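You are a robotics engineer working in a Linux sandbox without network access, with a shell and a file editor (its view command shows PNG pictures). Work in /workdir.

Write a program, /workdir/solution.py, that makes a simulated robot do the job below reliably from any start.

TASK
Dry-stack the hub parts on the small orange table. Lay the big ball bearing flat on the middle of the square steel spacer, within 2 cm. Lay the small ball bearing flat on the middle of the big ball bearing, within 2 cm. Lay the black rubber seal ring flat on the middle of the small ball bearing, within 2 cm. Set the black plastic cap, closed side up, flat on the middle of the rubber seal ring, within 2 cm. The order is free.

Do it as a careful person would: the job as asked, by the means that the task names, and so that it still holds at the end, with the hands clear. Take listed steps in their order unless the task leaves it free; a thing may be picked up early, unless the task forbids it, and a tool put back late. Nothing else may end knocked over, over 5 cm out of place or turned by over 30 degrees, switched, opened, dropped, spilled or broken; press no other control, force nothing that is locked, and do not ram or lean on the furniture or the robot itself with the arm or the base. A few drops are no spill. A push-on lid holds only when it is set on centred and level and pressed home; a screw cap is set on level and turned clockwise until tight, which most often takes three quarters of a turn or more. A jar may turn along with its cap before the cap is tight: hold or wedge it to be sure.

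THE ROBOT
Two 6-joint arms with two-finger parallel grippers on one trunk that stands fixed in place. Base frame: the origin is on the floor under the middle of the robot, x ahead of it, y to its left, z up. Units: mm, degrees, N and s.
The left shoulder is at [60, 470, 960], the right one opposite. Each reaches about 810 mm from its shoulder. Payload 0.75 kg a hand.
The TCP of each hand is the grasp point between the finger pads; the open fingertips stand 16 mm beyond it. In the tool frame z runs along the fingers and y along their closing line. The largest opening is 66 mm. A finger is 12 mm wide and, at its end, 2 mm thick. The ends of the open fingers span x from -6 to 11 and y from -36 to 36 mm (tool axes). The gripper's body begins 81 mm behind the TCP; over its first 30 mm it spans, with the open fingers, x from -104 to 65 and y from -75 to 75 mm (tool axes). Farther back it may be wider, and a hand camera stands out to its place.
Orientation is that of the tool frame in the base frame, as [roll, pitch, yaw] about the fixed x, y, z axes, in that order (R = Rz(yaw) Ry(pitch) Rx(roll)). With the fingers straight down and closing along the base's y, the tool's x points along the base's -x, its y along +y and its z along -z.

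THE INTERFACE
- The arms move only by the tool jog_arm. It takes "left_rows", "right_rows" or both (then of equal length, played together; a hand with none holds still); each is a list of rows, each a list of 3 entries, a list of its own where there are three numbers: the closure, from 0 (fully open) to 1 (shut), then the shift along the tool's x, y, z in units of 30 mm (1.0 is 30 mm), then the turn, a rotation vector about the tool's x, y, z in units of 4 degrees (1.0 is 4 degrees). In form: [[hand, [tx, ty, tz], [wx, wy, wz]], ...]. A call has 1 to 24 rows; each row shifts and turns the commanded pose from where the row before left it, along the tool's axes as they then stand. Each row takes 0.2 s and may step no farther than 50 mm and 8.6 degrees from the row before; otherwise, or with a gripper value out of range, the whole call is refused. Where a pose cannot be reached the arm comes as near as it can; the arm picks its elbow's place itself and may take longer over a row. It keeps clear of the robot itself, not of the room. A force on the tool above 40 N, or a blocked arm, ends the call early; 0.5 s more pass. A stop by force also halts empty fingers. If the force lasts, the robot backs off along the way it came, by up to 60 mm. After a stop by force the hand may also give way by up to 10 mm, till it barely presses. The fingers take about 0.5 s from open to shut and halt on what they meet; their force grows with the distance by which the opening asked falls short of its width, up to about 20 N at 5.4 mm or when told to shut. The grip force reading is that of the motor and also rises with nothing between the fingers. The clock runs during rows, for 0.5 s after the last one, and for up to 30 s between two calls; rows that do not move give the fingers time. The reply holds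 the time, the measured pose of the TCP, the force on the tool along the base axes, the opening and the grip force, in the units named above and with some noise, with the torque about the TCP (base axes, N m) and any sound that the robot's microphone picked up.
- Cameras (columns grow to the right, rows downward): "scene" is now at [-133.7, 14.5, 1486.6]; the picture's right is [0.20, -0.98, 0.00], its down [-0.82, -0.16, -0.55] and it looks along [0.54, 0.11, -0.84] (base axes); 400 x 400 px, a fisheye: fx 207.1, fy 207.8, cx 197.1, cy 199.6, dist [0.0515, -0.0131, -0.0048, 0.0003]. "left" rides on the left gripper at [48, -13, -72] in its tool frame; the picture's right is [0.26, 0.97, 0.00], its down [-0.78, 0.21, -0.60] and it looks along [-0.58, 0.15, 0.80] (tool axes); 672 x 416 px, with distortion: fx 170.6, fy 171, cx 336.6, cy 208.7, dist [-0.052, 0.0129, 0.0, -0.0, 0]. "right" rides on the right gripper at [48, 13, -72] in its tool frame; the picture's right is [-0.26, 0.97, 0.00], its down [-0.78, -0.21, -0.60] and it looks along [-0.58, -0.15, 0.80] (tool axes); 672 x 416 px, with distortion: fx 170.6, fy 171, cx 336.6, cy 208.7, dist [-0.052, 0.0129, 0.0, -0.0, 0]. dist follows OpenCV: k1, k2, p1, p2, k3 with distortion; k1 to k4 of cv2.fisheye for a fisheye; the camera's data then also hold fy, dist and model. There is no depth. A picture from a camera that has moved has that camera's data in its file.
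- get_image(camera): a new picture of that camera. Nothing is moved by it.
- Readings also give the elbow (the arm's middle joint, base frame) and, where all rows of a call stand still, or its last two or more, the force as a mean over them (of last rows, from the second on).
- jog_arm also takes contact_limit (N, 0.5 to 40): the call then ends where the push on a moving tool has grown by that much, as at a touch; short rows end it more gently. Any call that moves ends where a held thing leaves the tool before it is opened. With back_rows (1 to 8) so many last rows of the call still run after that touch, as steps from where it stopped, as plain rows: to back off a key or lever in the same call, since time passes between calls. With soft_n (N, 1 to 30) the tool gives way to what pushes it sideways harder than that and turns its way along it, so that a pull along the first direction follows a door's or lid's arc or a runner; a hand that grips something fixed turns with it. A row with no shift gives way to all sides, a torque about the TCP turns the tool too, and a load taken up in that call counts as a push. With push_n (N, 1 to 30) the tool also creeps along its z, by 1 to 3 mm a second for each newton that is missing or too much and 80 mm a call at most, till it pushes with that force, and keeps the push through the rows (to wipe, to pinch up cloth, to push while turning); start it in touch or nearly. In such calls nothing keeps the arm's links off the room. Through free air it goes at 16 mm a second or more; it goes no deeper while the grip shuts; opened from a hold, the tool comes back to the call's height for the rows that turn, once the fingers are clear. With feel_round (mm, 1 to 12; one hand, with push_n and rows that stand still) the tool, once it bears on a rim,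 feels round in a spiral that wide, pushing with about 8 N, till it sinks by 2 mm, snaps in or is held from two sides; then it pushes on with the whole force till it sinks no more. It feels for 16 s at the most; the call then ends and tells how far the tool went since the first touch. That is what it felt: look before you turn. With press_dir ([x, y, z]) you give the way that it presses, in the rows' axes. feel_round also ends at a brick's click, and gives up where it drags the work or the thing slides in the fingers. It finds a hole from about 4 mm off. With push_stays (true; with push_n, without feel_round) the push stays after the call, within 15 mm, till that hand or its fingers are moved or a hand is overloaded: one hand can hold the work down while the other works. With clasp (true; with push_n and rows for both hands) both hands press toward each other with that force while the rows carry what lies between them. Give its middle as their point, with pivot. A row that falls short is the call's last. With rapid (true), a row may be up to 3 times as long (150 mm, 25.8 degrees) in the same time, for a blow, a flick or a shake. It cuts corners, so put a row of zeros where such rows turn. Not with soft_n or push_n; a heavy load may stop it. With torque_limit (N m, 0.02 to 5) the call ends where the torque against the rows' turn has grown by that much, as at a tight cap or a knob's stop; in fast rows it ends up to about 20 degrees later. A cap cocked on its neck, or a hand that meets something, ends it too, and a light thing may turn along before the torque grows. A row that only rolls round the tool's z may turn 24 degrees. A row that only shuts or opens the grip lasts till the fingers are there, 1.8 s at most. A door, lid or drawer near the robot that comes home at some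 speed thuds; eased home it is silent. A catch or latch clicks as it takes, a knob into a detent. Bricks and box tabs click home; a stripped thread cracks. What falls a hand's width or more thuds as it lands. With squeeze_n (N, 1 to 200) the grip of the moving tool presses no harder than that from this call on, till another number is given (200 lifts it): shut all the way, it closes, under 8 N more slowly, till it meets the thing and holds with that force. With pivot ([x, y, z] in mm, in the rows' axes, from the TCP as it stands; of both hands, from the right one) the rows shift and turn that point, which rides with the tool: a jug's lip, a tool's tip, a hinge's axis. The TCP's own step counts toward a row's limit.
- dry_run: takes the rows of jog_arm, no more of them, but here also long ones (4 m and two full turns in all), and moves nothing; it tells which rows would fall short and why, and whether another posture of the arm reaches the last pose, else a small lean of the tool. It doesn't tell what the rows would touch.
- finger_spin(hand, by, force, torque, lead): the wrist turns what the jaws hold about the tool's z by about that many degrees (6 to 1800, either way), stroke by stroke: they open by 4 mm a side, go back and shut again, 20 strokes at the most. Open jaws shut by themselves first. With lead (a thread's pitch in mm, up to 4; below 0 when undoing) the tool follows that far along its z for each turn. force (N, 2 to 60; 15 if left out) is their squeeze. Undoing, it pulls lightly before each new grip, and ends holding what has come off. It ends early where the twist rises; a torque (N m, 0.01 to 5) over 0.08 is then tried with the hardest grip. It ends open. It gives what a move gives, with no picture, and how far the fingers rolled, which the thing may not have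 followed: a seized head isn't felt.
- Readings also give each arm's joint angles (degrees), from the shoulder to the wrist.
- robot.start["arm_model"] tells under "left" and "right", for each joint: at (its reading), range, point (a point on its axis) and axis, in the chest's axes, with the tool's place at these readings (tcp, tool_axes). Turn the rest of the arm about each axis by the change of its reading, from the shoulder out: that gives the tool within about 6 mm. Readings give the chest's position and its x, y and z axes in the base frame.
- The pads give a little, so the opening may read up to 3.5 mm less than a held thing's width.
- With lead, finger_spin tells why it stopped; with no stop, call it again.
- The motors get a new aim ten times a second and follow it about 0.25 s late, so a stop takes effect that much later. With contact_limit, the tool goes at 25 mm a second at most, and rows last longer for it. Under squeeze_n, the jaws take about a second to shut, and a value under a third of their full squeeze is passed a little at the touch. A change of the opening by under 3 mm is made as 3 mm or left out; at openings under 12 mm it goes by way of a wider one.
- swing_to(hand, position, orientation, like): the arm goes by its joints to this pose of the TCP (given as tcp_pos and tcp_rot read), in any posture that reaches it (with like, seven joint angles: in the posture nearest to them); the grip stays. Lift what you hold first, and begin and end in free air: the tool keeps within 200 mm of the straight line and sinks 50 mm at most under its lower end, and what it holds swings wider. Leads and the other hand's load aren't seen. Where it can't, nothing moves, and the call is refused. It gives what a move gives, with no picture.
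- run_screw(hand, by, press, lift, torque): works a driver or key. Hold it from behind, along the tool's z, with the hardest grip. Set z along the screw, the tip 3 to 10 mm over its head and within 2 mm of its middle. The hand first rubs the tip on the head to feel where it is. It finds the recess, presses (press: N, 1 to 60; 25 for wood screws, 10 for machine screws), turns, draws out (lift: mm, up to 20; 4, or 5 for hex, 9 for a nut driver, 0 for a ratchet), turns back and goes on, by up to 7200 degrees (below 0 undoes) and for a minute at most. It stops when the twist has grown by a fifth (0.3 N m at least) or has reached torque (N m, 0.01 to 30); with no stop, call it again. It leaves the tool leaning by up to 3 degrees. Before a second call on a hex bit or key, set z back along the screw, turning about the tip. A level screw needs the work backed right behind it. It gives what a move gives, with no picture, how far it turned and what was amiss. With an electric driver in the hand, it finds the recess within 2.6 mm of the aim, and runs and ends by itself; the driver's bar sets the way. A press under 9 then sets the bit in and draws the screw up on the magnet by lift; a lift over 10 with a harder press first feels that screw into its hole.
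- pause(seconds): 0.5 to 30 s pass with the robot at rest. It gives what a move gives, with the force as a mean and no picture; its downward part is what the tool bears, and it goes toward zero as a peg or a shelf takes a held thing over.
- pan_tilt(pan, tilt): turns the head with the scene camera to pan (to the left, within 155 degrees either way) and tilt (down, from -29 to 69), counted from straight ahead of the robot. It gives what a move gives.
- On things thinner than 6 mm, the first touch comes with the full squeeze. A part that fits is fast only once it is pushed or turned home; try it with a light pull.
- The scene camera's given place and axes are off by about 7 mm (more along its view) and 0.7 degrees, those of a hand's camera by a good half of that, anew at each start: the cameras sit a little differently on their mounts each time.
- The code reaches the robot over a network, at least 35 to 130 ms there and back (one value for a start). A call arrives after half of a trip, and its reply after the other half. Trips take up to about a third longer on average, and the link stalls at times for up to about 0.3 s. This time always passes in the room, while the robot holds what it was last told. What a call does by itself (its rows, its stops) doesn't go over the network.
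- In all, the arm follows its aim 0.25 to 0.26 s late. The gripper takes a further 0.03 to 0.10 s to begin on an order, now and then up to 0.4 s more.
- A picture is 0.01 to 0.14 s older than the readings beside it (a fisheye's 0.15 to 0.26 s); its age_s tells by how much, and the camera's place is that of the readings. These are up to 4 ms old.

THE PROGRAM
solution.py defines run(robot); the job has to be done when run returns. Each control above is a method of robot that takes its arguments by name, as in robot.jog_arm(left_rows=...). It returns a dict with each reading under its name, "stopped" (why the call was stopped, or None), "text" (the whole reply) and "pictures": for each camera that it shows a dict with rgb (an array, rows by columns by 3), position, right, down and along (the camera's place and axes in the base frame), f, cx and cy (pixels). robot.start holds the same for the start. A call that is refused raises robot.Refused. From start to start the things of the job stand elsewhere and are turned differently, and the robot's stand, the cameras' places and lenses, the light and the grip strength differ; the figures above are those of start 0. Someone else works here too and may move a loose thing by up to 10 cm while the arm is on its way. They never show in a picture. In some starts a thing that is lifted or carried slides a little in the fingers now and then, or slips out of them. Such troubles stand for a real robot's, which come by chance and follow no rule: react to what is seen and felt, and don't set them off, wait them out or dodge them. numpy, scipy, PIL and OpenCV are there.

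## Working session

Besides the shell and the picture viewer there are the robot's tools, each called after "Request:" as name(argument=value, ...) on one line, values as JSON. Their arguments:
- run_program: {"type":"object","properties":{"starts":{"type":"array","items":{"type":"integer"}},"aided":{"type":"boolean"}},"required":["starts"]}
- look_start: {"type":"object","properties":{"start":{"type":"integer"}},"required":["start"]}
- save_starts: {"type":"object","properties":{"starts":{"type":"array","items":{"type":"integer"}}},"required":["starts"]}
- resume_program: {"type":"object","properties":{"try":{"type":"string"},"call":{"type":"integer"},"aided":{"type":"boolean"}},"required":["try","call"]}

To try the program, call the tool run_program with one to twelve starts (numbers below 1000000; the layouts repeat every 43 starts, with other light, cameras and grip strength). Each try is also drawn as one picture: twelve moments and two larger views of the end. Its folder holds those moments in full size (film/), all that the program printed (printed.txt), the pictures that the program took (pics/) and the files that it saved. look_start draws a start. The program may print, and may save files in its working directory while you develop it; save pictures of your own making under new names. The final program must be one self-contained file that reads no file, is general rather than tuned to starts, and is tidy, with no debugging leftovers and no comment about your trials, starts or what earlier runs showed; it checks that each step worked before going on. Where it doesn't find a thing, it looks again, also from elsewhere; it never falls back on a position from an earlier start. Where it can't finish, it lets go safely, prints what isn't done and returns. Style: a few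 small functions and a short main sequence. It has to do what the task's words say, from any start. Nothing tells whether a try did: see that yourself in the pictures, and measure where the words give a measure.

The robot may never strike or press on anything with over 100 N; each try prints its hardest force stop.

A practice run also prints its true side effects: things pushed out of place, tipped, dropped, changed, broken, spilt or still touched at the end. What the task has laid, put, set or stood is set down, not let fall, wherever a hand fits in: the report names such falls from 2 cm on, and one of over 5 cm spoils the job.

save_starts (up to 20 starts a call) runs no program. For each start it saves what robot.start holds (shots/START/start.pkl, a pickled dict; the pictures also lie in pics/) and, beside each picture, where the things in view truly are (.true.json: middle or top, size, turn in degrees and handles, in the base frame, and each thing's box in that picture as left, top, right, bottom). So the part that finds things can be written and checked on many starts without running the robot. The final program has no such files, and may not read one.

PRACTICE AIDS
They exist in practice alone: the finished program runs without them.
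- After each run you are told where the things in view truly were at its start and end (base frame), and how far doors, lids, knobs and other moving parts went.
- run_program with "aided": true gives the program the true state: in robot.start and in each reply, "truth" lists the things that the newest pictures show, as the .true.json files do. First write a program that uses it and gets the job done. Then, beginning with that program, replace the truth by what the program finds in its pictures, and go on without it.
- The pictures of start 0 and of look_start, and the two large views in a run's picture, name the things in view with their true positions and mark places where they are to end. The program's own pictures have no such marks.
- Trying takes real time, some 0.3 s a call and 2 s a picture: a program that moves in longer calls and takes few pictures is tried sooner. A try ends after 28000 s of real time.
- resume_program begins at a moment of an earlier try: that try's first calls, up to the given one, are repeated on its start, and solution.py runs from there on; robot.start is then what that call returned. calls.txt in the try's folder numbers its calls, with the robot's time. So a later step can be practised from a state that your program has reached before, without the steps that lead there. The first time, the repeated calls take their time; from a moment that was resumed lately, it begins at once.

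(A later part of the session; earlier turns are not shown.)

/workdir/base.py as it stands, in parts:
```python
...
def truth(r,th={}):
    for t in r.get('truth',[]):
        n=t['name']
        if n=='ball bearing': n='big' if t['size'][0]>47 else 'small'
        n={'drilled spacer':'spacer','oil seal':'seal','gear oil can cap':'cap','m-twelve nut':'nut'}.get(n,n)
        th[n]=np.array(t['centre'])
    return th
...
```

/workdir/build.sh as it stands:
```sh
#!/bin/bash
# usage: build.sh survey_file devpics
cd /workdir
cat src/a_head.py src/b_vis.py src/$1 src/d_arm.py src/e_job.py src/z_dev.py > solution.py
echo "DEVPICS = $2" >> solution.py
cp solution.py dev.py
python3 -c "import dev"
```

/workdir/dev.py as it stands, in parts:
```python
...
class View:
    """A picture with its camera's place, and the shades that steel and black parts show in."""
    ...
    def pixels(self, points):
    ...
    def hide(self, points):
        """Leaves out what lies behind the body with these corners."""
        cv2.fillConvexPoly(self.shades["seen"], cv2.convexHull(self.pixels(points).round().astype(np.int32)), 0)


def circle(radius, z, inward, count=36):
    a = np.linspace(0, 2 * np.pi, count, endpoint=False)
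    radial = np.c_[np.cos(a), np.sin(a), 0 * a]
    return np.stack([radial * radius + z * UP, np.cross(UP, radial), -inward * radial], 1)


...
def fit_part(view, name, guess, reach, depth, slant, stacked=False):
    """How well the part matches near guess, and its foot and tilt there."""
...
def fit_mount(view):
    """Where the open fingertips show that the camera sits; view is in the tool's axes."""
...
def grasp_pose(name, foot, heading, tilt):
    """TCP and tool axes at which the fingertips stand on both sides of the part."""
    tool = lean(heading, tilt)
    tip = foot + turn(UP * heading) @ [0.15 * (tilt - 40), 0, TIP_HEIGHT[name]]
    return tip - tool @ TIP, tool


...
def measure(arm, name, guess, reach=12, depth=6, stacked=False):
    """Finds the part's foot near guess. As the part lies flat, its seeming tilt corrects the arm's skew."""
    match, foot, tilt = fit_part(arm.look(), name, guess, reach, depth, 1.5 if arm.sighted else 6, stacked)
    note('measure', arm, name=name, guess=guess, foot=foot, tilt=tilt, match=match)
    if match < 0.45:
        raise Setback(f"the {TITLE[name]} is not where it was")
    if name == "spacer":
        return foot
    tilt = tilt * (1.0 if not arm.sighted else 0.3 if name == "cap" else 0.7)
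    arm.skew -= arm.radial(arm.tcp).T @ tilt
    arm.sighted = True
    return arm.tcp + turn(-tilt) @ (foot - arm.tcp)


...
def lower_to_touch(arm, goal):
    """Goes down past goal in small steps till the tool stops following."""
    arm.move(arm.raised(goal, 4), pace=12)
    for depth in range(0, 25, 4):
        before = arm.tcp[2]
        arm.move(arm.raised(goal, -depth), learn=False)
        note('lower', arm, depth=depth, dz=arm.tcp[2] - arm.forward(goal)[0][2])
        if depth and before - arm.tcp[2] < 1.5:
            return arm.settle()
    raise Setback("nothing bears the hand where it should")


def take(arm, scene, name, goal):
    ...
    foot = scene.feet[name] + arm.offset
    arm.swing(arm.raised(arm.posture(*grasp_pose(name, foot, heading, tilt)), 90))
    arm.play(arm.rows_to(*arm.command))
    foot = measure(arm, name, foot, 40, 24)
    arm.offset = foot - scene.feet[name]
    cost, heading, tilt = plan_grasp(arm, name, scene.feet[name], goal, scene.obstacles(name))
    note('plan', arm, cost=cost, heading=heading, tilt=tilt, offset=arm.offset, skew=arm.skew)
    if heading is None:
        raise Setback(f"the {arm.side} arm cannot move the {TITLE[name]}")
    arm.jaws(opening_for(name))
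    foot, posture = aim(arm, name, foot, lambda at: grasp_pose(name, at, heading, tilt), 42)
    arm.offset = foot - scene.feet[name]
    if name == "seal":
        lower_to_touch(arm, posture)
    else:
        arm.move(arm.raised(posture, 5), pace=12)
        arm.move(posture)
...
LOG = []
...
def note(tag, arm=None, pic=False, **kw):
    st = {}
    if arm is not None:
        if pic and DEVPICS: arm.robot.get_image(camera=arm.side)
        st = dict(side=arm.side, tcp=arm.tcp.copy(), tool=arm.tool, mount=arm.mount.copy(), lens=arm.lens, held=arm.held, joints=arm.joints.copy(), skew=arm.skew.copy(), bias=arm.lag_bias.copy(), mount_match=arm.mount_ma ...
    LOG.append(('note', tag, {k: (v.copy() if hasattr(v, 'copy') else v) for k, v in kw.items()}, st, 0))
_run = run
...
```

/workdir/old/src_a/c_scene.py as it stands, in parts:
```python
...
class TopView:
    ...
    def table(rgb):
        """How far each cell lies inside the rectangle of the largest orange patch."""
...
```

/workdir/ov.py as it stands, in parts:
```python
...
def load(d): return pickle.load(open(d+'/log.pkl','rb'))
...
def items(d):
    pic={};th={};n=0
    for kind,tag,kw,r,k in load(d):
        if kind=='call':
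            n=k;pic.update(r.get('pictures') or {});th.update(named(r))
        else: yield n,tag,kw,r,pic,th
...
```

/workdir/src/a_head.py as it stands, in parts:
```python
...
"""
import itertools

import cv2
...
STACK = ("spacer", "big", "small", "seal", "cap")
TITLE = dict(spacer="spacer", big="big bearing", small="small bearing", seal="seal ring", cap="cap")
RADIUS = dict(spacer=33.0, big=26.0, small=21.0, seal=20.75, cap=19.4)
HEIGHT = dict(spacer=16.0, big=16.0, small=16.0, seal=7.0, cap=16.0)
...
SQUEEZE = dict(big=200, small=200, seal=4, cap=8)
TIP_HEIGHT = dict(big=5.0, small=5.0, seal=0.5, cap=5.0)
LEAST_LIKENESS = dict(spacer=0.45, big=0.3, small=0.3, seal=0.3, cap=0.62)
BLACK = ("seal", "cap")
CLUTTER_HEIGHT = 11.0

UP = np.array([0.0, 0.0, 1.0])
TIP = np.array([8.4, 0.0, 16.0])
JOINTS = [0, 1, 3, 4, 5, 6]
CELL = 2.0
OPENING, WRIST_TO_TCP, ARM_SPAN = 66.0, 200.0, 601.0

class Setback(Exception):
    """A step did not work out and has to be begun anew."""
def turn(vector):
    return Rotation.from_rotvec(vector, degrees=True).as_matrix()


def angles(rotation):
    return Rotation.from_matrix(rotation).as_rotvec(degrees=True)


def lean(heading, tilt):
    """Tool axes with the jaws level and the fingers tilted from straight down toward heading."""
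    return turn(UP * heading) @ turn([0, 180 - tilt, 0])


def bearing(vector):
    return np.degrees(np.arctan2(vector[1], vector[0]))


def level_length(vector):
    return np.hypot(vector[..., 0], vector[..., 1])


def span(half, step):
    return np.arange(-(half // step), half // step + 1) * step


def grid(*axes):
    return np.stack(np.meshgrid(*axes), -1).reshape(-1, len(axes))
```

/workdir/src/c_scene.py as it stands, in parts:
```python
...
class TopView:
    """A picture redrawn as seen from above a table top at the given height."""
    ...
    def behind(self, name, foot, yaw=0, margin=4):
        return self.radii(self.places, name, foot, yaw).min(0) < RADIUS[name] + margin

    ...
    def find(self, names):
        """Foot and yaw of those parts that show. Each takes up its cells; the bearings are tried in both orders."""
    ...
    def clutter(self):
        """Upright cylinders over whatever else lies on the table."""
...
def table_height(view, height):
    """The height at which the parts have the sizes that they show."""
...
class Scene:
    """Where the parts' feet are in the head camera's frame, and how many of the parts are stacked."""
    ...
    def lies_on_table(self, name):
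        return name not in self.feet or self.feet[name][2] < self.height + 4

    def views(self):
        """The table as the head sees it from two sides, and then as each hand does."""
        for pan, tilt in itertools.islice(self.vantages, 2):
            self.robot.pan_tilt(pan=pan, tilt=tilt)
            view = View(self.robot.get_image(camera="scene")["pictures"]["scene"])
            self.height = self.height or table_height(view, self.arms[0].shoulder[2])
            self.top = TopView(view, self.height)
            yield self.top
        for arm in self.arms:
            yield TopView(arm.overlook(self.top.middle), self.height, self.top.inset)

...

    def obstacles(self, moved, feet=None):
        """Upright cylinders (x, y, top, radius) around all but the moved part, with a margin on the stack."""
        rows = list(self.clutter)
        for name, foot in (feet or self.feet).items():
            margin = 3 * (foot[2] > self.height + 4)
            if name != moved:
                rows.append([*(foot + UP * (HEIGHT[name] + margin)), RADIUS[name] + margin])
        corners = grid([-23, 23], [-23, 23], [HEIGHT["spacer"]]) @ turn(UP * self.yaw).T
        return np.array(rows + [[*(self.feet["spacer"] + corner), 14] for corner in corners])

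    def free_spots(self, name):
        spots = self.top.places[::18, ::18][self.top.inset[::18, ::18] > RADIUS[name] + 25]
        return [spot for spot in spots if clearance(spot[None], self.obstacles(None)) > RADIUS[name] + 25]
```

View /workdir/v.png

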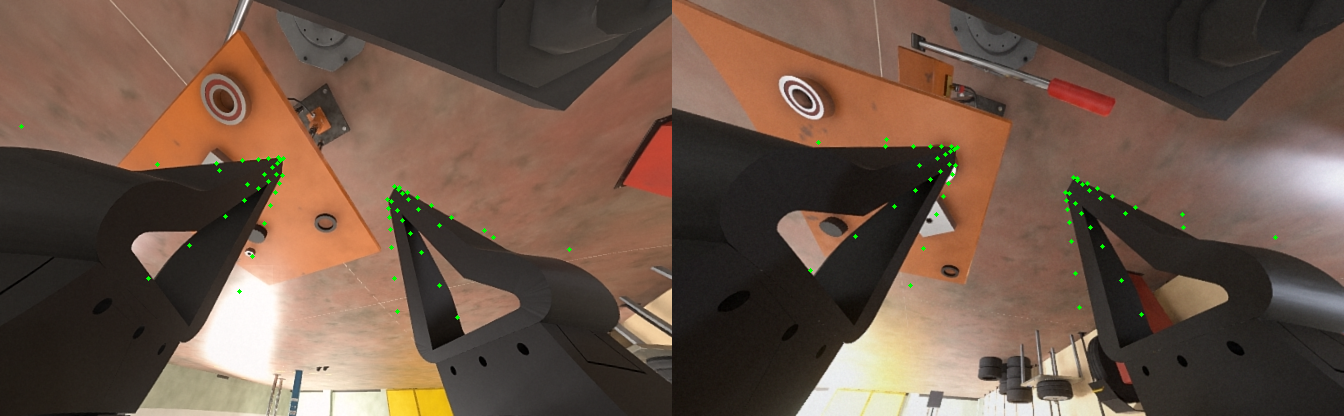

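```bash
cd /workdir && python3 - <<'E'
p='/workdir/src/a_head.py';s=open(p).read()
s=s.replace('dict(spacer=0.45, big=0.3, small=0.3, seal=0.3, cap=0.62)','dict(spacer=0.4, big=0.33, small=0.35, seal=0.25, cap=0.6)')
s=s.replace('JOINTS = [0, 1, 3, 4, 5, 6]\n','JOINTS = [0, 1, 3, 4, 5, 6]\nSHOULDER, ELBOW, STRETCHED = 1, 2, 50.0\n')
s=s.replace('CLUTTER_HEIGHT = 11.0\n','CLUTTER_HEIGHT = 11.0\nATTEMPTS = 16\n')
open(p,'w').write(s)

p='/workdir/src/c_scene.py';s=open(p).read()
a=s.index('    def views(self):');b=s.index('    def obstacles(self')
s=s[:a]+'''    def forget(self, name):
        self.feet.pop(name, None)
        self.built = max(1, min(self.built, STACK.index(name)))

    def views(self):
        """The table as the head sees it, turned two ways, and then as each hand does."""
        for pan, tilt in itertools.islice(self.vantages, 2):
            self.robot.pan_tilt(pan=pan, tilt=tilt)
            view = View(self.robot.get_image(camera="scene")["pictures"]["scene"])
            self.height = self.height or table_height(view, self.arms[0].shoulder[2])
            self.top = TopView(view, self.height)
            yield self.top
        for arm in self.arms:
            yield TopView(arm.overlook(self.feet.get("spacer", self.top.middle)), self.height, self.top.inset)

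    def enter_stack(self, top):
        """Enters the spacer with all that is on it, and strikes the stack's cells from the view."""
        for foot, yaw in top.find(["spacer"]).values():
            if self.built == 1 or level_length(foot - self.feet["spacer"]) > 16:
                self.feet["spacer"], self.yaw = foot, yaw
                for name in STACK[1:self.built]:
                    self.feet[name] = self.seat(name)
        for name in STACK[:self.built + 1] if "spacer" in self.feet else ():
            if name == "spacer" or name not in self.feet or not self.lies_on_table(name):
                top.free &= ~top.behind(name, self.feet[name] if name in self.feet else self.seat(name), self.yaw, 6)

    def survey(self):
        """Looks till the spacer and the next part are known. A part that does not show keeps its place."""
        for top in self.views():
            if top is self.top or "spacer" not in self.feet or self.built > 1:
                self.enter_stack(top)
            loose = [name for name in STACK[self.built:] if self.lies_on_table(name)]
            self.feet.update({name: foot for name, (foot, _) in top.find(loose).items()})
            self.clutter = self.top.clutter()
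            note('map', feet=dict(self.feet), yaw=self.yaw, height=self.height, clutter=self.clutter, built=self.built)
            if "spacer" in self.feet and STACK[self.built] in self.feet:
                return
        if "spacer" not in self.feet:
            raise Setback("the spacer is not in sight")

'''+s[b:]
s=s.replace('''            if top is self.top or "spacer" not in self.feet or self.built > 1:
                self.enter_stack(top)
''','''            self.enter_stack(top)
''')
open(p,'w').write(s)
E
cat > src/d_arm.py <<'E'
# ---------------------------------------------------------------- the arms

def stairs(start, goal):
    """Postures to pass. Near full stretch the shoulder lifts and the elbow bends by turns, as the friction of
    both at once reads as a large force."""
    while start[ELBOW] < STRETCHED and goal[ELBOW] > start[ELBOW] and goal[SHOULDER] < start[SHOULDER]:
        step = start + (goal - start) * min(1, 4 / (goal[ELBOW] - start[ELBOW]))
        yield np.where(np.arange(6) == SHOULDER, step, start)
        if np.allclose(step, goal):
            break
        yield step
        start = step
    yield goal


class Arm:
    """One arm. Places are in its own readings; offset takes the head camera's map to them."""

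    def __init__(self, robot, side):
        self.robot, self.side = robot, side
        model, chest = robot.start["arm_model"][side], np.array(robot.start["chest position"])
        self.zero = np.array(model["at"])[JOINTS]
        self.points, self.axes = np.array(model["point"])[JOINTS] + chest, np.array(model["axis"])[JOINTS]
        self.home = model["tcp"] + chest, turn(angles(np.transpose(model["tool_axes"])))
        self.shoulder = self.points[SHOULDER]
        self.skew, self.offset, self.sighted, self.tied = np.zeros(3), np.zeros(3), False, False
        self.sag, self.closure, self.held, self.origin = 0.25, 0.0, None, None
        self.read(robot.start)
        self.command = self.tcp, self.rotation
        view = View(robot.start["pictures"][side])
        self.lens = view.axes @ self.rotation
        self.mount, self.mount_match = self.rotation.T @ (view.eye - self.tcp), 0.0

    def forward(self, joints):
        rotation, shift, axes, points = np.eye(3), np.zeros(3), [], []
        for axis, point, step in zip(self.axes, self.points, turn(self.axes * (joints - self.zero)[:, None])):
            axes.append(rotation @ axis)
            points.append(rotation @ point + shift)
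            rotation, shift = rotation @ step, shift + rotation @ (point - step @ point)
        tcp = rotation @ self.home[0] + shift
        return tcp, rotation @ self.home[1], np.c_[np.radians(np.cross(axes, tcp - points)), axes].T

    def inverse(self, tcp, rotation, seed=None, trust=0.0):
        seed = np.array([self.axes[0, 2] * bearing(tcp - self.shoulder), 20, 60, 0, 70, 0]) if seed is None else seed
        joints = seed.astype(float)
        for _ in range(40):
            at, axes, slope = self.forward(joints)
            miss = np.r_[tcp - at, angles(rotation @ axes.T)]
            step = np.linalg.solve(slope.T @ slope + (trust + 1e-3) * np.eye(6), slope.T @ miss + trust * (seed - joints))
            joints += step * 15 / max(abs(step).max(), 15)
            if abs(step).max() < 1e-3:
                break
        return joints

    def read(self, reply):
        self.tcp, self.width = np.array(reply[self.side + "_tcp_pos"]), reply[self.side + "_width"]
        self.rotation = Rotation.from_euler("xyz", reply[self.side + "_tcp_rot"], degrees=True).as_matrix()
        self.joints = self.inverse(self.tcp, self.rotation, np.array(reply[self.side + "_joint angles"])[JOINTS], 2.0)
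        if reply["stopped"]:
            self.command = self.tcp, self.rotation
            raise Setback(f"the {self.side} arm was stopped: {reply['stopped']}")

    def radial(self, place):
        return turn(UP * bearing(place - self.shoulder))

    def true_turn(self, tcp):
        """From the tool's axes as read to the axes as they truly stand."""
        return turn(self.radial(tcp) @ self.skew)

    @property
    def tool(self):
        return self.true_turn(self.tcp) @ self.rotation

    def spare_reach(self, tcp, tool):
        wrist = tcp - self.true_turn(tcp).T @ tool[:, 2] * WRIST_TO_TCP
        return ARM_SPAN - np.linalg.norm(wrist - self.shoulder)

    def posture(self, tcp, tool):
        """Joint angles for this pose, drawn in where it is out of reach."""
        tcp = tcp + self.radial(tcp)[:, 0] * min(0, self.spare_reach(tcp, tool))
        return self.inverse(tcp, self.true_turn(tcp).T @ tool)

    def raised(self, joints, height):
        """The posture with the tool that much higher, by the shoulder alone."""
        return joints + np.eye(6)[SHOULDER] * height / self.forward(joints)[2][2, SHOULDER]

    def lag(self, joints, way):
        """How far friction and weight leave each joint from its command after a move that way."""
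        way = np.clip(way / 0.08, -1, 1)
        if joints[ELBOW] < STRETCHED and way[SHOULDER] < -0.5:
            way[ELBOW] = -1
        reach = level_length(self.forward(joints)[0] - self.shoulder)
        rising = np.array([-0.12, self.sag, -0.05, -0.1, -0.25, -0.12])
        falling = np.array([0.12, 0.57 + 0.0036 * reach, 1.05, 0.1, 0.4, 0.12])
        return (rising + falling + way * (rising - falling)) / 2

    def rows_to(self, tcp, rotation):
        at, axes = self.command
        spin = angles(axes.T @ rotation)
        count = 1 + int(max(np.linalg.norm(tcp - at) / 45, np.linalg.norm(spin) / 8))
        self.command = tcp, rotation
        return [[self.closure, list((axes @ turn(spin * i / count)).T @ (tcp - at) / count / 30), list(spin / count / 4)]
                for i in range(count)]

    def play(self, rows, **options):
        for i in range(0, len(rows), 24):
            self.read(self.robot.jog_arm(**{self.side + "_rows": rows[i:i + 24]}, **options))

    def move(self, *targets, pace=25, learn=True):
        """Goes through these postures, commanding each joint ahead by its lag."""
        rows, start = [], self.joints
        for target in targets:
            for goal in stairs(start, target):
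                way = goal - start
                rows += self.rows_to(*self.forward(start - self.lag(start, np.clip(way, -0.06, 0.06)))[:2])
                count = 1 + int(np.linalg.norm(self.forward(goal)[0] - self.forward(start)[0]) / pace)
                for joints in np.linspace(start, goal, count + 1)[1:]:
                    rows += self.rows_to(*self.forward(joints - self.lag(joints, way))[:2])
                start = goal
        self.play(rows + self.rows_to(*self.command))
        if learn and way[SHOULDER] > 0.3:
            self.sag = np.clip(self.sag + 0.6 * (self.joints - goal)[SHOULDER], -0.25, 0.75)

    def rise(self, height, pace=25):
        self.move(self.raised(self.joints, height), pace=pace, learn=False)

    def settle(self):
        """Takes the push off all joints without moving them."""
        self.move(self.joints)

    def swing(self, joints):
        """Goes to a posture through free air; the command is exactly known afterwards."""
        tcp, rotation, _ = self.forward(joints - self.lag(joints, joints - self.joints))
        reply = self.robot.swing_to(hand=self.side, position=list(tcp), like=list(np.insert(joints, 2, 0)),
                                    orientation=list(Rotation.from_matrix(rotation).as_euler("xyz", degrees=True)))
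        self.command = tcp, rotation
        self.read(reply)

    def jaws(self, opening, squeeze=200):
        self.closure = float(np.clip(1 - opening / OPENING, 0, 1))
        self.play(self.rows_to(*self.command) * 2, squeeze_n=squeeze)

    def park(self):
        """Goes up and out of the head camera's sight of the table."""
        rest = self.shoulder * [1, 0.9, 1] + [240, 0, 240]
        if self.joints[ELBOW] < STRETCHED:
            self.move(self.joints + (STRETCHED - self.joints[ELBOW]) * np.array([0, -0.9, 1, 0, 0, 0]), pace=40)
        if np.linalg.norm(self.tcp - rest) > 50:
            self.swing(self.inverse(rest, lean(0, 0)))

    def follow_held(self, picture):
        """Notes how far the held part has slid in the fingers."""
        name, foot, axes = self.held
        match, slide, _ = fit_part(View(picture, axes.T @ (self.mount - foot), self.lens @ axes), name, np.zeros(3), 8, 6, 4)
        slide = axes @ slide
        note('slide', self, match=match, slide=slide)
        if match > 0.6 and abs(slide[1]) < 1.5 and np.linalg.norm(slide) > 2:
            self.held = name, foot + slide * [1, 0, 1], axes

    def look(self):
        picture = self.robot.get_image(camera=self.side)["pictures"][self.side]
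        if self.closure == 0 and self.mount_match < 0.9:
            mount, match = fit_mount(View(picture, self.mount, self.lens))
            if match > max(self.mount_match, 0.6):
                self.mount, self.mount_match = mount, match
        view = View(picture, self.tcp + self.tool @ self.mount, self.lens @ self.tool.T)
        if self.held:
            self.follow_held(picture)
            name, foot, axes = self.held
            rims = np.concatenate([circle(RADIUS[name] + 1.5, z, 1)[:, 0] for z in (-1, HEIGHT[name] + 1)])
            view.hide(self.tcp + (foot + rims @ axes.T) @ self.tool.T)
        return view

    def overlook(self, place):
        """A view from high over this place, in the map's frame and without the fingers."""
        tool = lean(bearing(place - self.shoulder), 35)
        self.swing(self.posture(place + self.offset - 280 * tool[:, 2], tool))
        self.settle()
        view = self.look()
        tips = view.pixels(self.tcp + (TIP + grid([0], [-36, 36], [0])) @ self.tool.T)
        view.shades["seen"][int(tips[:, 1].min()) - 8:] = 0
        view.eye -= self.offset
        self.park()
        return view


E
cat > src/e_job.py <<'E'
# ---------------------------------------------------------------- planning

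Plan = collections.namedtuple("Plan", "cost arm name goal heading tilt")


def opening_for(name):
    return min(2 * RADIUS[name] + 16, OPENING)


def grasp_pose(name, foot, heading, tilt):
    """TCP and tool axes at which the fingertips stand on both sides of the part."""
    tool = lean(heading, tilt)
    tip = foot + turn(UP * heading) @ [0.15 * (tilt - 40), 0, TIP_HEIGHT[name]]
    return tip - tool @ TIP, tool


@functools.lru_cache
def hand_corners(opening):
    back, half = np.array([0, 6, 12, 20, 30, 45, 58]), opening / 2
    fingers = [np.c_[x, s * y, TIP[2] - back] for s in (-1, 1) for y in (half + 0 * back, half + 3 + 0.5 * back)
               for x in (TIP[0] + np.maximum(0.17 * back, 0.8 * back - 27), -2 - 0.36 * back)]
    return np.concatenate([*fingers, grid([56], span(26, 13), [-66]), grid([67], span(26, 13), [-82]),
                           grid([30], span(75, 25), [-81])])


def pose_cost(arm, name, foot, heading, tilt, obstacles):
    """Grows as the arm nears full stretch and as the hand nears other things."""
    tcp, tool = grasp_pose(name, foot, heading, tilt)
    spare = arm.spare_reach(tcp + arm.offset, tool)
    if spare < (0 if arm.sighted else -25):
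        return np.inf
    gap = clearance(tcp + hand_corners(opening_for(name)) @ tool.T, obstacles)
    return max(0, 30 - spare) ** 2 / 100 + max(0, 12 - gap) ** 2 / 10 if gap > -6 else np.inf


def plan_landing(arm, name, goal, tilt, obstacles):
    """Cost and tilt for setting down a part that was taken at tilt; it leans more only where the reach is short."""
    others = obstacles[level_length(obstacles[:, :2] - goal[:2]) > 40]
    others = np.vstack([others, [*goal[:2], obstacles[:, 2].min() - CLUTTER_HEIGHT - 4, 300]])
    return min((pose_cost(arm, name, goal, bearing(goal - arm.shoulder), tilt + extra, others) + extra / 4 + extra ** 2 / 50,
                tilt + extra) for extra in range(0, 15, 2))


def plan_move(scene, arms, name, foot, goal, obstacles):
    """The cheapest way for one of the arms to take the part from foot to goal. Ways that failed cost more."""
    best = Plan(np.inf, arms[0], name, goal, 0, 0)
    for arm, tilt in itertools.product(arms, range(28, 55, 2)):
        base_cost = tilt / 10 + plan_landing(arm, name, goal, tilt, obstacles)[0]
        for swerve in sorted(span(60, 7.5), key=abs):
            heading, cost = bearing(foot - arm.shoulder) + swerve, base_cost + abs(swerve) / 15
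            cost += sum(2 for plan in scene.failures if plan[1:3] == (arm, name) and abs(plan.heading - heading) < 20)
            if cost < best.cost:
                cost += pose_cost(arm, name, foot, heading, tilt, obstacles)
                best = Plan(cost, arm, name, goal, heading, tilt) if cost < best.cost else best
    return best


def plan_relay(scene, name, goal, now, then):
    """The first leg of the cheapest way by a free spot on the table, with the cost of both legs."""
    spots = scene.free_spots(name)
    second = sorted((plan_move(scene, scene.arms, name, spot, goal, then) .cost, i) for i, spot in enumerate(spots))
    best = Plan(np.inf, None, name, None, 0, 0)
    for cost, i in second:
        if cost + RELAY_COST + 3 < best.cost:
            first = plan_move(scene, scene.arms, name, scene.feet[name], spots[i], now)
            best = min(best, first._replace(cost=first.cost + cost + RELAY_COST), key=lambda plan: plan.cost)
    return best


def next_move(scene):
    """Stacks the next part, unless it or a later one is better moved aside before the stack grows."""
    feet, plans = dict(scene.feet), []
    for name in STACK[scene.built:]:
        seat = scene.seat(name)
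        if name in feet:
            now, then = scene.obstacles(name), scene.obstacles(name, feet)
            plans.append(plan_move(scene, scene.arms, name, feet[name], seat, then))
            if plans[-1].cost > RELAY_COST + 7:
                relay = plan_relay(scene, name, seat, now, then)
                later = plan_relay(scene, name, seat, then, then).cost - 1 if len(plans) > 1 else np.inf
                if relay.cost < min(plans[-1].cost, later):
                    return relay
        feet[name] = seat
    if plans[0].cost == np.inf:
        raise Setback(f"no arm can get at the {TITLE[plans[0].name]}")
    return plans[0]


# ---------------------------------------------------------------- taking and setting down

def measure(arm, scene, name, guess, reach=12, depth=6):
    """Finds the part's foot near guess. As the part lies flat, its seeming tilt corrects the arm's skew."""
    stacked = guess[2] - arm.offset[2] > scene.height + 45
    match, foot, tilt = fit_part(arm.look(), name, guess, reach, depth, 1.5 if arm.sighted else 6, stacked)
    note('measure', arm, name=name, guess=guess, foot=foot, tilt=tilt, match=match)
    if match < 0.45:
        scene.forget(name)
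        raise Setback(f"the {TITLE[name]} is not where it was")
    if name == "spacer":
        return foot
    tilt = tilt * (1.0 if not arm.sighted else 0.3 if name == "cap" else 0.7)
    arm.skew -= arm.radial(arm.tcp).T @ tilt
    arm.sighted = True
    return arm.tcp + turn(-tilt) @ (foot - arm.tcp)


def aim(arm, scene, name, pose_at, height):
    """Hovers till a shoulder move alone leads to pose_at(the named part's foot), and gives that posture."""
    for _ in range(5):
        foot = scene.feet[name] + arm.offset
        arm.move(arm.raised(arm.posture(*pose_at(foot)), height))
        foot = measure(arm, scene, name, foot, 20)
        arm.offset, goal = foot - scene.feet[name], arm.posture(*pose_at(foot))
        below = np.where(np.arange(6) == SHOULDER, goal, arm.joints)
        miss = level_length(arm.forward(below)[0] - arm.forward(goal)[0])
        note('aim', arm, miss=miss)
        if miss < 2:
            break
    if miss > 6:
        raise Setback(f"the {arm.side} hand does not come to rest over the {TITLE[name]}")
    return goal


def lower_to_touch(arm, goal, above=4):
    """Goes down past goal in small steps till the tool stops following."""
    arm.move(arm.raised(goal, above), pace=12)
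    for depth in range(4 - above, 25, 4):
        before = arm.tcp[2]
        arm.move(arm.raised(goal, -depth), learn=False)
        note('lower', arm, depth=depth, dz=arm.tcp[2] - arm.forward(goal)[0][2])
        if depth > 4 - above and before - arm.tcp[2] < 1.5:
            return arm.settle()
    raise Setback("nothing bears the hand where it should")


def approach(scene, plan):
    """Brings the hand high over the part, ties the map to the arm's readings there and plans anew."""
    arm, name = plan.arm, plan.name
    guess = scene.feet[name] + arm.offset
    arm.swing(arm.raised(arm.posture(*grasp_pose(name, guess, plan.heading, plan.tilt)), 90 if arm.sighted else 120))
    arm.play(arm.rows_to(*arm.command))
    foot = measure(arm, scene, name, guess, *((40, 12) if arm.tied else (55, 30)))
    if arm.tied and level_length(foot - guess) > 25:
        raise Setback(f"the {TITLE[name]} has been moved")
    arm.offset, arm.tied = foot - scene.feet[name], True
    plan = plan_move(scene, [arm], name, scene.feet[name], plan.goal, scene.obstacles(name))
    note('plan', arm, cost=plan.cost, heading=plan.heading, tilt=plan.tilt, offset=arm.offset, skew=arm.skew)
    if plan.cost == np.inf:
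        raise Setback(f"the {arm.side} arm cannot move the {TITLE[name]}")
    arm.move(arm.raised(arm.posture(*grasp_pose(name, foot, plan.heading, plan.tilt)), 75))
    return plan


def take(scene, plan):
    arm, name = plan.arm, plan.name
    arm.jaws(opening_for(name))
    posture = aim(arm, scene, name, lambda foot: grasp_pose(name, foot, plan.heading, plan.tilt), 42)
    if name == "seal" and scene.lies_on_table(name):
        lower_to_touch(arm, posture)
    else:
        arm.move(arm.raised(posture, 5), pace=12)
        arm.move(posture)
        arm.settle()
    note('down', arm, err=arm.radial(arm.tcp).T @ (arm.tcp - arm.forward(posture)[0]))
    arm.held = name, arm.tool.T @ (scene.feet[name] + arm.offset - arm.tcp) * [1, 0, 1], arm.tool.T
    arm.origin = arm.joints
    scene.forget(name)
    arm.jaws(0, SQUEEZE[name])
    note('grip', arm, width=arm.width, pic=True)
    check_grip(arm)
    arm.rise(30, pace=12)
    check_grip(arm)
    note('lifted', arm, width=arm.width, pic=True)


def check_grip(arm):
    if not -9 < arm.width - 2 * RADIUS[arm.held[0]] < 3:
        raise Setback(f"the fingers do not hold the {TITLE[arm.held[0]]}")


def held_posture(arm, foot, tilt):
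    tool = lean(bearing(foot - arm.shoulder), tilt)
    return foot - tool @ arm.held[1], tool


def carry(arm, scene, posture, height):
    """Lifts the held part clear of all that stands on the table and takes it to hover over the posture."""
    clear = scene.obstacles(None)[:, 2].max() + arm.offset[2] + 22 - (arm.tool @ arm.held[1])[2]
    arm.move(arm.raised(arm.joints, max(0, clear - arm.tcp[2])), arm.raised(posture, max(height, clear - arm.forward(posture)[0][2])))


def let_go(arm):
    arm.held = None
    arm.jaws(OPENING)
    arm.rise(50, pace=15)


def put_aside(scene, plan):
    arm = plan.arm
    tilt = plan_landing(arm, plan.name, plan.goal, plan.tilt, scene.obstacles(None))[1]
    posture = arm.posture(*held_posture(arm, plan.goal + arm.offset, tilt))
    carry(arm, scene, posture, 30)
    check_grip(arm)
    lower_to_touch(arm, posture, 12)
    let_go(arm)
    scene.feet[plan.name] = measure(arm, scene, plan.name, plan.goal + arm.offset, 20) - arm.offset
    scene.feet[plan.name][2] = scene.height


def put_on_stack(scene, plan):
    arm, base = plan.arm, STACK[scene.built - 1]
    height, tilt = 55 if base == "spacer" else 42, plan_landing(arm, plan.name, plan.goal, plan.tilt, scene.obstacles(None))[1]
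    carry(arm, scene, arm.posture(*held_posture(arm, plan.goal + arm.offset, tilt)), height)
    check_grip(arm)
    arm.offset = measure(arm, scene, base, scene.feet[base] + arm.offset, 40, 12) - scene.feet[base]
    tilt = plan_landing(arm, plan.name, plan.goal, plan.tilt, scene.obstacles(None))[1]
    posture = aim(arm, scene, base, lambda foot: held_posture(arm, foot + UP * HEIGHT[base], tilt), height)
    lower_to_touch(arm, posture)
    note('set', arm, err=arm.radial(arm.tcp).T @ (arm.tcp - arm.forward(posture)[0]), width=arm.width, tilt=tilt, pic=True)
    let_go(arm)
    check_seat(arm, scene)


def check_seat(arm, scene):
    """Counts the next part as stacked if the hand sees it on the middle of the one below."""
    name = STACK[scene.built]
    seat = scene.seat(name)
    off = measure(arm, scene, name, seat + arm.offset, 22, 0) - arm.offset - seat
    note('placed', arm, name=name, off=arm.radial(arm.tcp).T @ off)
    if abs(off[2]) > 9:
        raise Setback(f"the {TITLE[name]} does not lie on the stack")
    scene.feet[name] = seat + off * [1, 1, 0]
    if level_length(off) > 15:
        raise Setback(f"the {TITLE[name]} lies off the middle")
    scene.built += 1


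def search_stack(arm, scene):
    """Looks on the stack for a part that is nowhere on the table."""
    name = STACK[scene.built]
    seat = scene.seat(name) + arm.offset
    arm.swing(arm.raised(arm.posture(*grasp_pose(name, seat, bearing(seat - arm.shoulder), 44)), 60))
    arm.settle()
    check_seat(arm, scene)


def withdraw(arm, scene):
    """Sets what the hand still holds back where it came from, lets go and parks. A stop only restarts this."""
    for _ in range(4):
        try:
            if arm.held and arm.width > 25:
                arm.swing(arm.raised(arm.joints, 5))
                carry(arm, scene, arm.origin, 25)
                lower_to_touch(arm, arm.origin, 8)
                let_go(arm)
            elif arm.closure:
                let_go(arm)
            return arm.park()
        except (Setback, arm.robot.Refused) as setback:
            print(setback)


def run(robot):
    arms = [Arm(robot, side) for side in ("left", "right")]
    scene = Scene(robot, arms)
    for arm in arms:
        withdraw(arm, scene)
        arm.look()
    for _ in range(ATTEMPTS):
        plan = None
        try:
            scene.survey()
            if STACK[scene.built] in scene.feet:
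                plan = next_move(scene)
                arm = plan.arm
                note('choose', arm, name=plan.name, cost=plan.cost, goal=plan.goal)
                plan = approach(scene, plan)
                take(scene, plan)
                (put_on_stack if plan.goal[2] > scene.height else put_aside)(scene, plan)
            else:
                search_stack(arm, scene)
            arm.rise(40)
        except (Setback, robot.Refused) as setback:
            note('setback', arm, why=str(setback), width=arm.width, pic=True)
            print(setback)
            scene.failures += [plan] if plan else []
            arm.tied = False
        withdraw(arm, scene)
        if scene.built == len(STACK):
            return print("All parts are stacked.")
    print("Not stacked:", ", ".join(TITLE[name] for name in STACK[scene.built:]))
E
python3 - <<'E'
p='/workdir/src/a_head.py';s=open(p).read()
s=s.replace('import itertools\n','import collections\nimport functools\nimport itertools\n').replace('ATTEMPTS = 16\n','ATTEMPTS = 16\nRELAY_COST = 4.0\n')
s=s.replace('''    return np.stack(np.meshgrid(*axes), -1).reshape(-1, len(axes))
''','''    return np.stack(np.meshgrid(*axes), -1).reshape(-1, len(axes))


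def clearance(points, obstacles):
    """The least gap between the points and upright cylinders, given as rows of x, y, top and radius."""
    apart = points[:, None] - obstacles[:, :3]
    return np.maximum(level_length(apart) - obstacles[:, 3], apart[..., 2]).min()
''')
open(p,'w').write(s)
p='/workdir/src/z_dev.py';s=open(p).read()
s=s.replace("bias=arm.lag_bias.copy()","sag=arm.sag, offset=arm.offset.copy()").replace("    LOG.append(('note', tag,","    if tag != 'score': LOG.append(('note', tag,")
open(p,'w').write(s)
E
./build.sh c_scene.py False && cat > t7.py <<'E'
import pickle,time,lay,sys
from dev import *
import dev
class R: pass
for i in (map(int,sys.argv[1:]) if sys.argv[1:] else range(43)):
    r=R(); r.start=pickle.load(open(f'shots/{i}/start.pkl','rb')); arms=[Arm(r,s) for s in ('left','right')]
    th=lay.truth(i)
    if 'seal' not in th: continue
    for a in arms: a.sighted=True
    s=Scene(r,arms);s.height=985.;s.feet={n:np.array([*t['centre'][:2],985.]) for n,t in th.items() if n in STACK};s.yaw=th['spacer']['yaw']
    s.top=TopView(View(r.start['pictures']['scene']),985.)
    if 'nut' in th: s.clutter=[[*th['nut']['centre'][:2],996,13]]
    o=f'{i:2d} ';t0=time.time()
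    for _ in range(8):
        try: p=next_move(s)
        except Setback as e: o+=str(e);break
        f=s.feet[p.name];ob=s.obstacles(p.name);tcp,tool=grasp_pose(p.name,f,p.heading,p.tilt)
        t2=plan_landing(p.arm,p.name,p.goal,p.tilt,ob)[1];sp2=p.arm.spare_reach(*grasp_pose(p.name,p.goal,bearing(p.goal-p.arm.shoulder),t2))
        g=clearance(tcp+hand_corners(opening_for(p.name))@tool.T,ob)
        if p.cost>7 or p.goal[2]<990: o+=f"{p.name}{'>' if p.goal[2]<990 else ''} {p.arm.side[0]} c{p.cost:.0f} t{p.tilt}+{t2-p.tilt} s{p.heading-bearing(f-p.arm.shoulder):.0f} g{g:.0f} sp{p.arm.spare_reach(tcp,tool):.0f}/{sp2:.0f} | "
        s.feet[p.name]=p.goal.copy()
        if p.goal[2]>990: s.built+=1
        if s.built==5: break
    if len(o)>4: print(o,f'{time.time()-t0:.0f}s')
E
python3 t7.py
```

```text
 7 cap r c9 t54+6 s0 g38 sp78/20 |  0s
14 cap r c11 t54+10 s0 g40 sp82/21 |  0s
15 cap l c10 t54+4 s0 g47 sp13/21 |  0s
21 seal> l c19 t40+0 s30 g10 sp26/212 |  2s
26 seal l c21 t54+14 s0 g39 sp47/2 |  4s
28 cap l c9 t54+0 s15 g7 sp24/72 |  0s
33 cap r c9 t54+0 s0 g14 sp11/82 |  0s
36 seal l c15 t54+0 s-30 g3 sp30/75 | cap r c7 t54+4 s0 g49 sp38/22 |  6s
42 small r c7 t54+4 s0 g41 sp198/24 | seal l c9 t54+8 s0 g20 sp91/21 | cap r c8 t54+6 s0 g63 sp134/22 |  0s
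```

```bash
cd /workdir && python3 - <<'E'
p='/workdir/src/e_job.py';s=open(p).read()
a=s.index('def plan_landing');b=s.index('def plan_move')
s=s[:a]+'''def plan_landing(scene, arm, name, goal, tilt, obstacles):
    """Cost and tilt for setting down a part that was taken at tilt; it leans more only where the reach is short."""
    others, heading = obstacles[level_length(obstacles[:, :2] - goal[:2]) > 40], bearing(goal - arm.shoulder)
    extras = [extra for extra in range(0, 15, 2) if tilt + extra <= MOST_TILT + 0.6 * (goal[2] - scene.height)]
    return min((pose_cost(arm, name, goal, heading, tilt + extra, others) + extra / 4 + extra ** 2 / 50, tilt + extra)
               for extra in extras)


'''+s[b:]
s=s.replace("plan_landing(arm, ","plan_landing(scene, arm, ").replace("range(28, 55, 2)","range(28, MOST_TILT + 1, 2)").replace("then) .cost","then).cost")
open(p,'w').write(s)
p='/workdir/src/a_head.py';s=open(p).read()
s=s.replace("apart[..., 2]).min()","apart[..., 2]).min(initial=np.inf)").replace("RELAY_COST = 4.0","MOST_TILT = 54\nRELAY_COST = 4.0")
open(p,'w').write(s)
E
sed -i 's/plan_landing(p.arm/plan_landing(s,p.arm/' t7.py; ./build.sh c_scene.py False && python3 t7.py
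```

```text
 7 cap r c9 t54+6 s0 g38 sp78/20 |  0s
14 cap r c11 t54+10 s0 g40 sp82/21 |  0s
15 cap l c10 t54+4 s0 g47 sp13/21 |  0s
21 seal> l c13 t40+0 s30 g10 sp26/212 |  2s
26 seal> l c14 t48+0 s0 g39 sp29/115 |  3s
28 cap l c9 t54+0 s15 g7 sp24/72 |  0s
33 cap r c9 t54+0 s0 g14 sp11/82 |  0s
36 seal l c15 t54+0 s-30 g3 sp30/75 | cap r c7 t54+4 s0 g49 sp38/22 |  6s
42 small r c7 t54+4 s0 g41 sp198/24 | seal l c9 t54+8 s0 g20 sp91/21 | cap r c8 t54+6 s0 g63 sp134/22 |  0s
```

Request:
run_program(starts=[50,56,64,85,69,79,57,58], aided=true)

```text
start 50: the program ran to its end; ended at 159 s after 121 calls; force stops 0; side effects: none; picture: runs/009_start50/film.png
truly, at the start (base frame, mm): ball bearing middle [343.0, 83.0, 993.0], turned 14.0 degrees; drilled spacer middle [588.0, 27.0, 993.0], turned 87.0 degrees; ball bearing middle [425.0, -102.0, 993.0], turned -120.0 degrees; oil seal middle [571.0, 142.0, 988.0], turned -131.0 degrees; gear oil can cap middle [596.0, -78.0, 993.0], turned -120.0 degrees; gearbox jack lever middle [244.0, 138.0, 855.0], turned to -0.0 degrees (shut 0.0, open 34.0); gearbox table middle [500.0, 0.0, 848.0], slid to -0.0 (shut 0.0, open 90.0); m-twelve nut middle [683.0, -90.0, 990.0], turned -90.0 degrees
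truly, at the end (base frame, mm): ball bearing middle [589.0, 24.0, 1009.0], turned 33.0 degrees; drilled spacer middle [588.0, 27.0, 993.0], turned 87.0 degrees; ball bearing middle [588.0, 26.0, 1025.0], turned -102.0 degrees; oil seal middle [588.0, 26.0, 1036.0], turned -139.0 degrees; gear oil can cap middle [589.0, 26.0, 1048.0], turned -118.0 degrees
truly, parts that move: gearbox jack lever turns from 0 (shut) to 34 (open) degrees: -0 at the start, -0 to -0 on the way, -0 at the end; gearbox table slides from 0 (shut) to 90 (open) mm: -0 at the start, -0 to -0 on the way, -0 at the end
All parts are stacked.

start 56: the program ran to its end; ended at 205 s after 134 calls; force stops 0; side effects: none; picture: runs/009_start56/film.png
truly, at the start (base frame, mm): ball bearing middle [583.0, -24.0, 993.0], turned -9.0 degrees; drilled spacer middle [457.0, 83.0, 993.0], turned 55.0 degrees; ball bearing middle [630.0, 72.0, 993.0], turned -27.0 degrees; oil seal middle [445.0, -92.0, 988.0], turned -60.0 degrees; gear oil can cap middle [416.0, 176.0, 993.0], turned -46.0 degrees; m-twelve nut middle [363.0, 140.0, 990.0], turned 90.0 degrees; gearbox table middle [450.0, 50.0, 848.0], slid to -0.0 (shut 0.0, open 90.0)
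truly, at the end (base frame, mm): ball bearing middle [459.0, 85.0, 1009.0], turned 10.0 degrees; drilled spacer middle [457.0, 83.0, 993.0], turned 55.0 degrees; ball bearing middle [630.0, 72.0, 993.0], turned -27.0 degrees; oil seal middle [445.0, -92.0, 989.0], turned -60.0 degrees; gear oil can cap middle [416.0, 176.0, 993.0], turned -46.0 degrees
truly, parts that move: gearbox table slides from 0 (shut) to 90 (open) mm: -0 at the start, -0 to -0 on the way, -0 at the end; gearbox jack lever turns from 0 (shut) to 34 (open) degrees: -0 at the start, -0 to -0 on the way, -0 at the end
the small bearing is not where it was
the small bearing is not where it was
the small bearing is not where it was
the small bearing is not where it was
the small bearing is not where it was
the small bearing is not where it was
the small bearing is not where it was
the small bearing is not where it was
the small bearing is not where it was
the small bearing is not where it was
the small bearing is not where it was
the small bearing is not where it was
the small bearing is not where it was
the small bearing is not where it was
the small bearing is not where it was
Not stacked: small bearing, seal ring, cap

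start 64: the program ran to its end; ended at 189 s after 151 calls; force stops 0; side effects: none; picture: runs/009_start64/film.png
truly, at the start (base frame, mm): ball bearing middle [356.0, 25.0, 993.0], turned 135.0 degrees; drilled spacer middle [487.0, 55.0, 993.0], turned -84.0 degrees; ball bearing middle [348.0, -56.0, 993.0], turned -134.0 degrees; oil seal middle [564.0, 58.0, 988.0], turned -151.0 degrees; gear oil can cap middle [577.0, -21.0, 993.0], turned 37.0 degrees; gearbox jack lever middle [244.0, 138.0, 855.0], turned to -0.0 degrees (shut 0.0, open 34.0); gearbox table middle [500.0, 0.0, 848.0], slid to -0.0 (shut 0.0, open 90.0); m-twelve nut middle [664.0, -90.0, 990.0], turned -90.0 degrees
truly, at the end (base frame, mm): ball bearing middle [489.0, 54.0, 1009.0], turned 150.0 degrees; drilled spacer middle [487.0, 55.0, 993.0], turned -84.0 degrees; ball bearing middle [492.0, 52.0, 1025.0], turned -117.0 degrees; oil seal middle [492.0, 54.0, 1036.0], turned -173.0 degrees; gear oil can cap middle [493.0, 52.0, 1048.0], turned 43.0 degrees
truly, parts that move: gearbox jack lever turns from 0 (shut) to 34 (open) degrees: -0 at the start, -0 to -0 on the way, -0 at the end; gearbox table slides from 0 (shut) to 90 (open) mm: -0 at the start, -0 to -0 on the way, -0 at the end
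All parts are stacked.

start 85: the program ran to its end; ended at 231 s after 178 calls; force stops 0; side effects: none; picture: runs/009_start85/film.png
truly, at the start (base frame, mm): ball bearing middle [447.0, 58.0, 993.0], turned 14.0 degrees; drilled spacer middle [617.0, -8.0, 993.0], turned 91.0 degrees; ball bearing middle [436.0, -88.0, 993.0], turned 84.0 degrees; oil seal middle [521.0, 9.0, 988.0], turned 77.0 degrees; gear oil can cap middle [505.0, -59.0, 993.0], turned -30.0 degrees; gearbox jack lever middle [294.0, 88.0, 855.0], turned to -0.0 degrees (shut 0.0, open 34.0); gearbox table middle [550.0, -50.0, 848.0], slid to -0.0 (shut 0.0, open 90.0)
truly, at the end (base frame, mm): ball bearing middle [617.0, -8.0, 1009.0], turned 35.0 degrees; drilled spacer middle [617.0, -8.0, 993.0], turned 91.0 degrees; ball bearing middle [616.0, -7.0, 1025.0], turned 99.0 degrees; oil seal middle [614.0, -4.0, 1036.0], turned 81.0 degrees; gear oil can cap middle [504.0, -59.0, 993.0], turned -35.0 degrees
truly, parts that move: gearbox jack lever turns from 0 (shut) to 34 (open) degrees: -0 at the start, -0 to -0 on the way, -0 at the end; gearbox table slides from 0 (shut) to 90 (open) mm: -0 at the start, -0 to -0 on the way, -0 at the end
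the big bearing is not where it was
the seal ring is not where it was
it found no way there; nothing moved
it found no way there; nothing moved
it found no way there; nothing moved
it found no way there; nothing moved
it found no way there; nothing moved
it found no way there; nothing moved
it found no way there; nothing moved
it found no way there; nothing moved
it found no way there; nothing moved
it found no way there; nothing moved
it found no way there; nothing moved
Not stacked: seal ring, cap

start 69: the program ran to its end; ended at 258 s after 172 calls; force stops 0; side effects: none; picture: runs/009_start69/film.png
truly, at the start (base frame, mm): ball bearing middle [444.0, 108.0, 993.0], turned 18.0 degrees; drilled spacer middle [612.0, -67.0, 993.0], turned -145.0 degrees; ball bearing middle [390.0, -50.0, 993.0], turned -16.0 degrees; oil seal middle [615.0, 46.0, 988.0], turned 50.0 degrees; gear oil can cap middle [490.0, -27.0, 993.0], turned 4.0 degrees; gearbox jack lever middle [294.0, 188.0, 855.0], turned to -0.0 degrees (shut 0.0, open 34.0); gearbox table middle [550.0, 50.0, 848.0], slid to -0.0 (shut 0.0, open 90.0)
truly, at the end (base frame, mm): ball bearing middle [615.0, -65.0, 1009.0], turned 38.0 degrees; drilled spacer middle [612.0, -67.0, 993.0], turned -145.0 degrees; ball bearing middle [616.0, -64.0, 1025.0], turned -33.0 degrees; oil seal middle [615.0, 46.0, 989.0], turned 50.0 degrees; gear oil can cap middle [490.0, -27.0, 993.0], turned 4.0 degrees; gearbox jack lever middle [294.0, 188.0, 855.0], turned to -0.0 degrees (shut 0.0, open 34.0)
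truly, parts that move: gearbox jack lever turns from 0 (shut) to 34 (open) degrees: -0 at the start, -0 to -0 on the way, -0 at the end; gearbox table slides from 0 (shut) to 90 (open) mm: -0 at the start, -0 to -0 on the way, -0 at the end
the big bearing is not where it was
the big bearing is not where it was
the big bearing is not where it was
the big bearing is not where it was
the big bearing is not where it was
the big bearing is not where it was
the big bearing is not where it was
the big bearing is not where it was
the big bearing is not where it was
the big bearing is not where it was
the big bearing is not where it was
the big bearing is not where it was
the big bearing is not where it was
Not stacked: seal ring, cap

start 79: the program ran to its end; ended at 247 s after 176 calls; force stops 0; side effects: none; picture: runs/009_start79/film.png
truly, at the start (base frame, mm): ball bearing middle [431.0, 49.0, 993.0], turned -131.0 degrees; drilled spacer middle [556.0, 48.0, 993.0], turned 79.0 degrees; ball bearing middle [479.0, -120.0, 993.0], turned -109.0 degrees; oil seal middle [632.0, 89.0, 988.0], turned -82.0 degrees; gear oil can cap middle [645.0, -74.0, 993.0], turned -36.0 degrees; gearbox jack lever middle [294.0, 88.0, 855.0], turned to -0.0 degrees (shut 0.0, open 34.0); gearbox table middle [550.0, -50.0, 848.0], slid to -0.0 (shut 0.0, open 90.0)
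truly, at the end (base frame, mm): ball bearing middle [556.0, 47.0, 1009.0], turned -122.0 degrees; drilled spacer middle [556.0, 48.0, 993.0], turned 79.0 degrees; ball bearing middle [556.0, 46.0, 1025.0], turned -93.0 degrees; oil seal middle [555.0, 46.0, 1036.0], turned -58.0 degrees; gear oil can cap middle [645.0, -74.0, 993.0], turned -36.0 degrees
truly, parts that move: gearbox jack lever turns from 0 (shut) to 34 (open) degrees: -0 at the start, -0 to -0 on the way, -0 at the end; gearbox table slides from 0 (shut) to 90 (open) mm: -0 at the start, -0 to -0 on the way, -0 at the end
the cap is not where it was
the cap is not where it was
the cap is not where it was
the cap is not where it was
the cap is not where it was
the cap is not where it was
the cap is not where it was
the cap is not where it was
the cap is not where it was
the cap is not where it was
the cap is not where it was
the cap is not where it was
the cap is not where it was
Not stacked: cap

start 57: the program ran to its end; ended at 164 s after 127 calls; force stops 0; side effects: none; picture: runs/009_start57/film.png
truly, at the start (base frame, mm): ball bearing middle [457.0, 53.0, 993.0], turned -37.0 degrees; drilled spacer middle [569.0, 61.0, 993.0], turned 23.0 degrees; ball bearing middle [439.0, -49.0, 993.0], turned -145.0 degrees; oil seal middle [480.0, 182.0, 988.0], turned 130.0 degrees; gear oil can cap middle [573.0, -55.0, 993.0], turned 6.0 degrees; gearbox jack lever middle [294.0, 188.0, 855.0], turned to -0.0 degrees (shut 0.0, open 34.0); gearbox table middle [550.0, 50.0, 848.0], slid to -0.0 (shut 0.0, open 90.0); m-twelve nut middle [640.0, -40.0, 990.0], turned -90.0 degrees
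truly, at the end (base frame, mm): ball bearing middle [571.0, 58.0, 1009.0], turned -26.0 degrees; drilled spacer middle [569.0, 61.0, 993.0], turned 23.0 degrees; ball bearing middle [572.0, 57.0, 1025.0], turned -127.0 degrees; oil seal middle [571.0, 58.0, 1036.0], turned 130.0 degrees; gear oil can cap middle [571.0, 57.0, 1048.0], turned -2.0 degrees; gearbox jack lever middle [294.0, 188.0, 855.0], turned to -0.0 degrees (shut 0.0, open 34.0)
truly, parts that move: gearbox jack lever turns from 0 (shut) to 34 (open) degrees: -0 at the start, -0 to -0 on the way, -0 at the end; gearbox table slides from 0 (shut) to 90 (open) mm: -0 at the start, -0 to -0 on the way, -0 at the end
the cap is not where it was
All parts are stacked.

start 58: the program ran to its end; ended at 171 s after 123 calls; force stops 0; side effects: none; picture: runs/009_start58/film.png
truly, at the start (base frame, mm): ball bearing middle [376.0, 52.0, 993.0], turned -2.0 degrees; drilled spacer middle [622.0, 23.0, 993.0], turned -27.0 degrees; ball bearing middle [412.0, -66.0, 993.0], turned 168.0 degrees; oil seal middle [527.0, 105.0, 988.0], turned -135.0 degrees; gear oil can cap middle [526.0, -95.0, 993.0], turned -66.0 degrees; gearbox jack lever middle [244.0, 138.0, 855.0], turned to -0.0 degrees (shut 0.0, open 34.0); gearbox table middle [500.0, 0.0, 848.0], slid to -0.0 (shut 0.0, open 90.0); m-twelve nut middle [685.0, -90.0, 990.0], turned -90.0 degrees
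truly, at the end (base frame, mm): ball bearing middle [623.0, 23.0, 1009.0], turned 15.0 degrees; drilled spacer middle [622.0, 23.0, 993.0], turned -27.0 degrees; ball bearing middle [623.0, 24.0, 1025.0], turned -171.0 degrees; oil seal middle [622.0, 25.0, 1036.0], turned -132.0 degrees; gear oil can cap middle [622.0, 24.0, 1048.0], turned -51.0 degrees
truly, parts that move: gearbox jack lever turns from 0 (shut) to 34 (open) degrees: -0 at the start, -0 to -0 on the way, -0 at the end; gearbox table slides from 0 (shut) to 90 (open) mm: -0 at the start, -0 to -0 on the way, -0 at the end
All parts are stacked.
```

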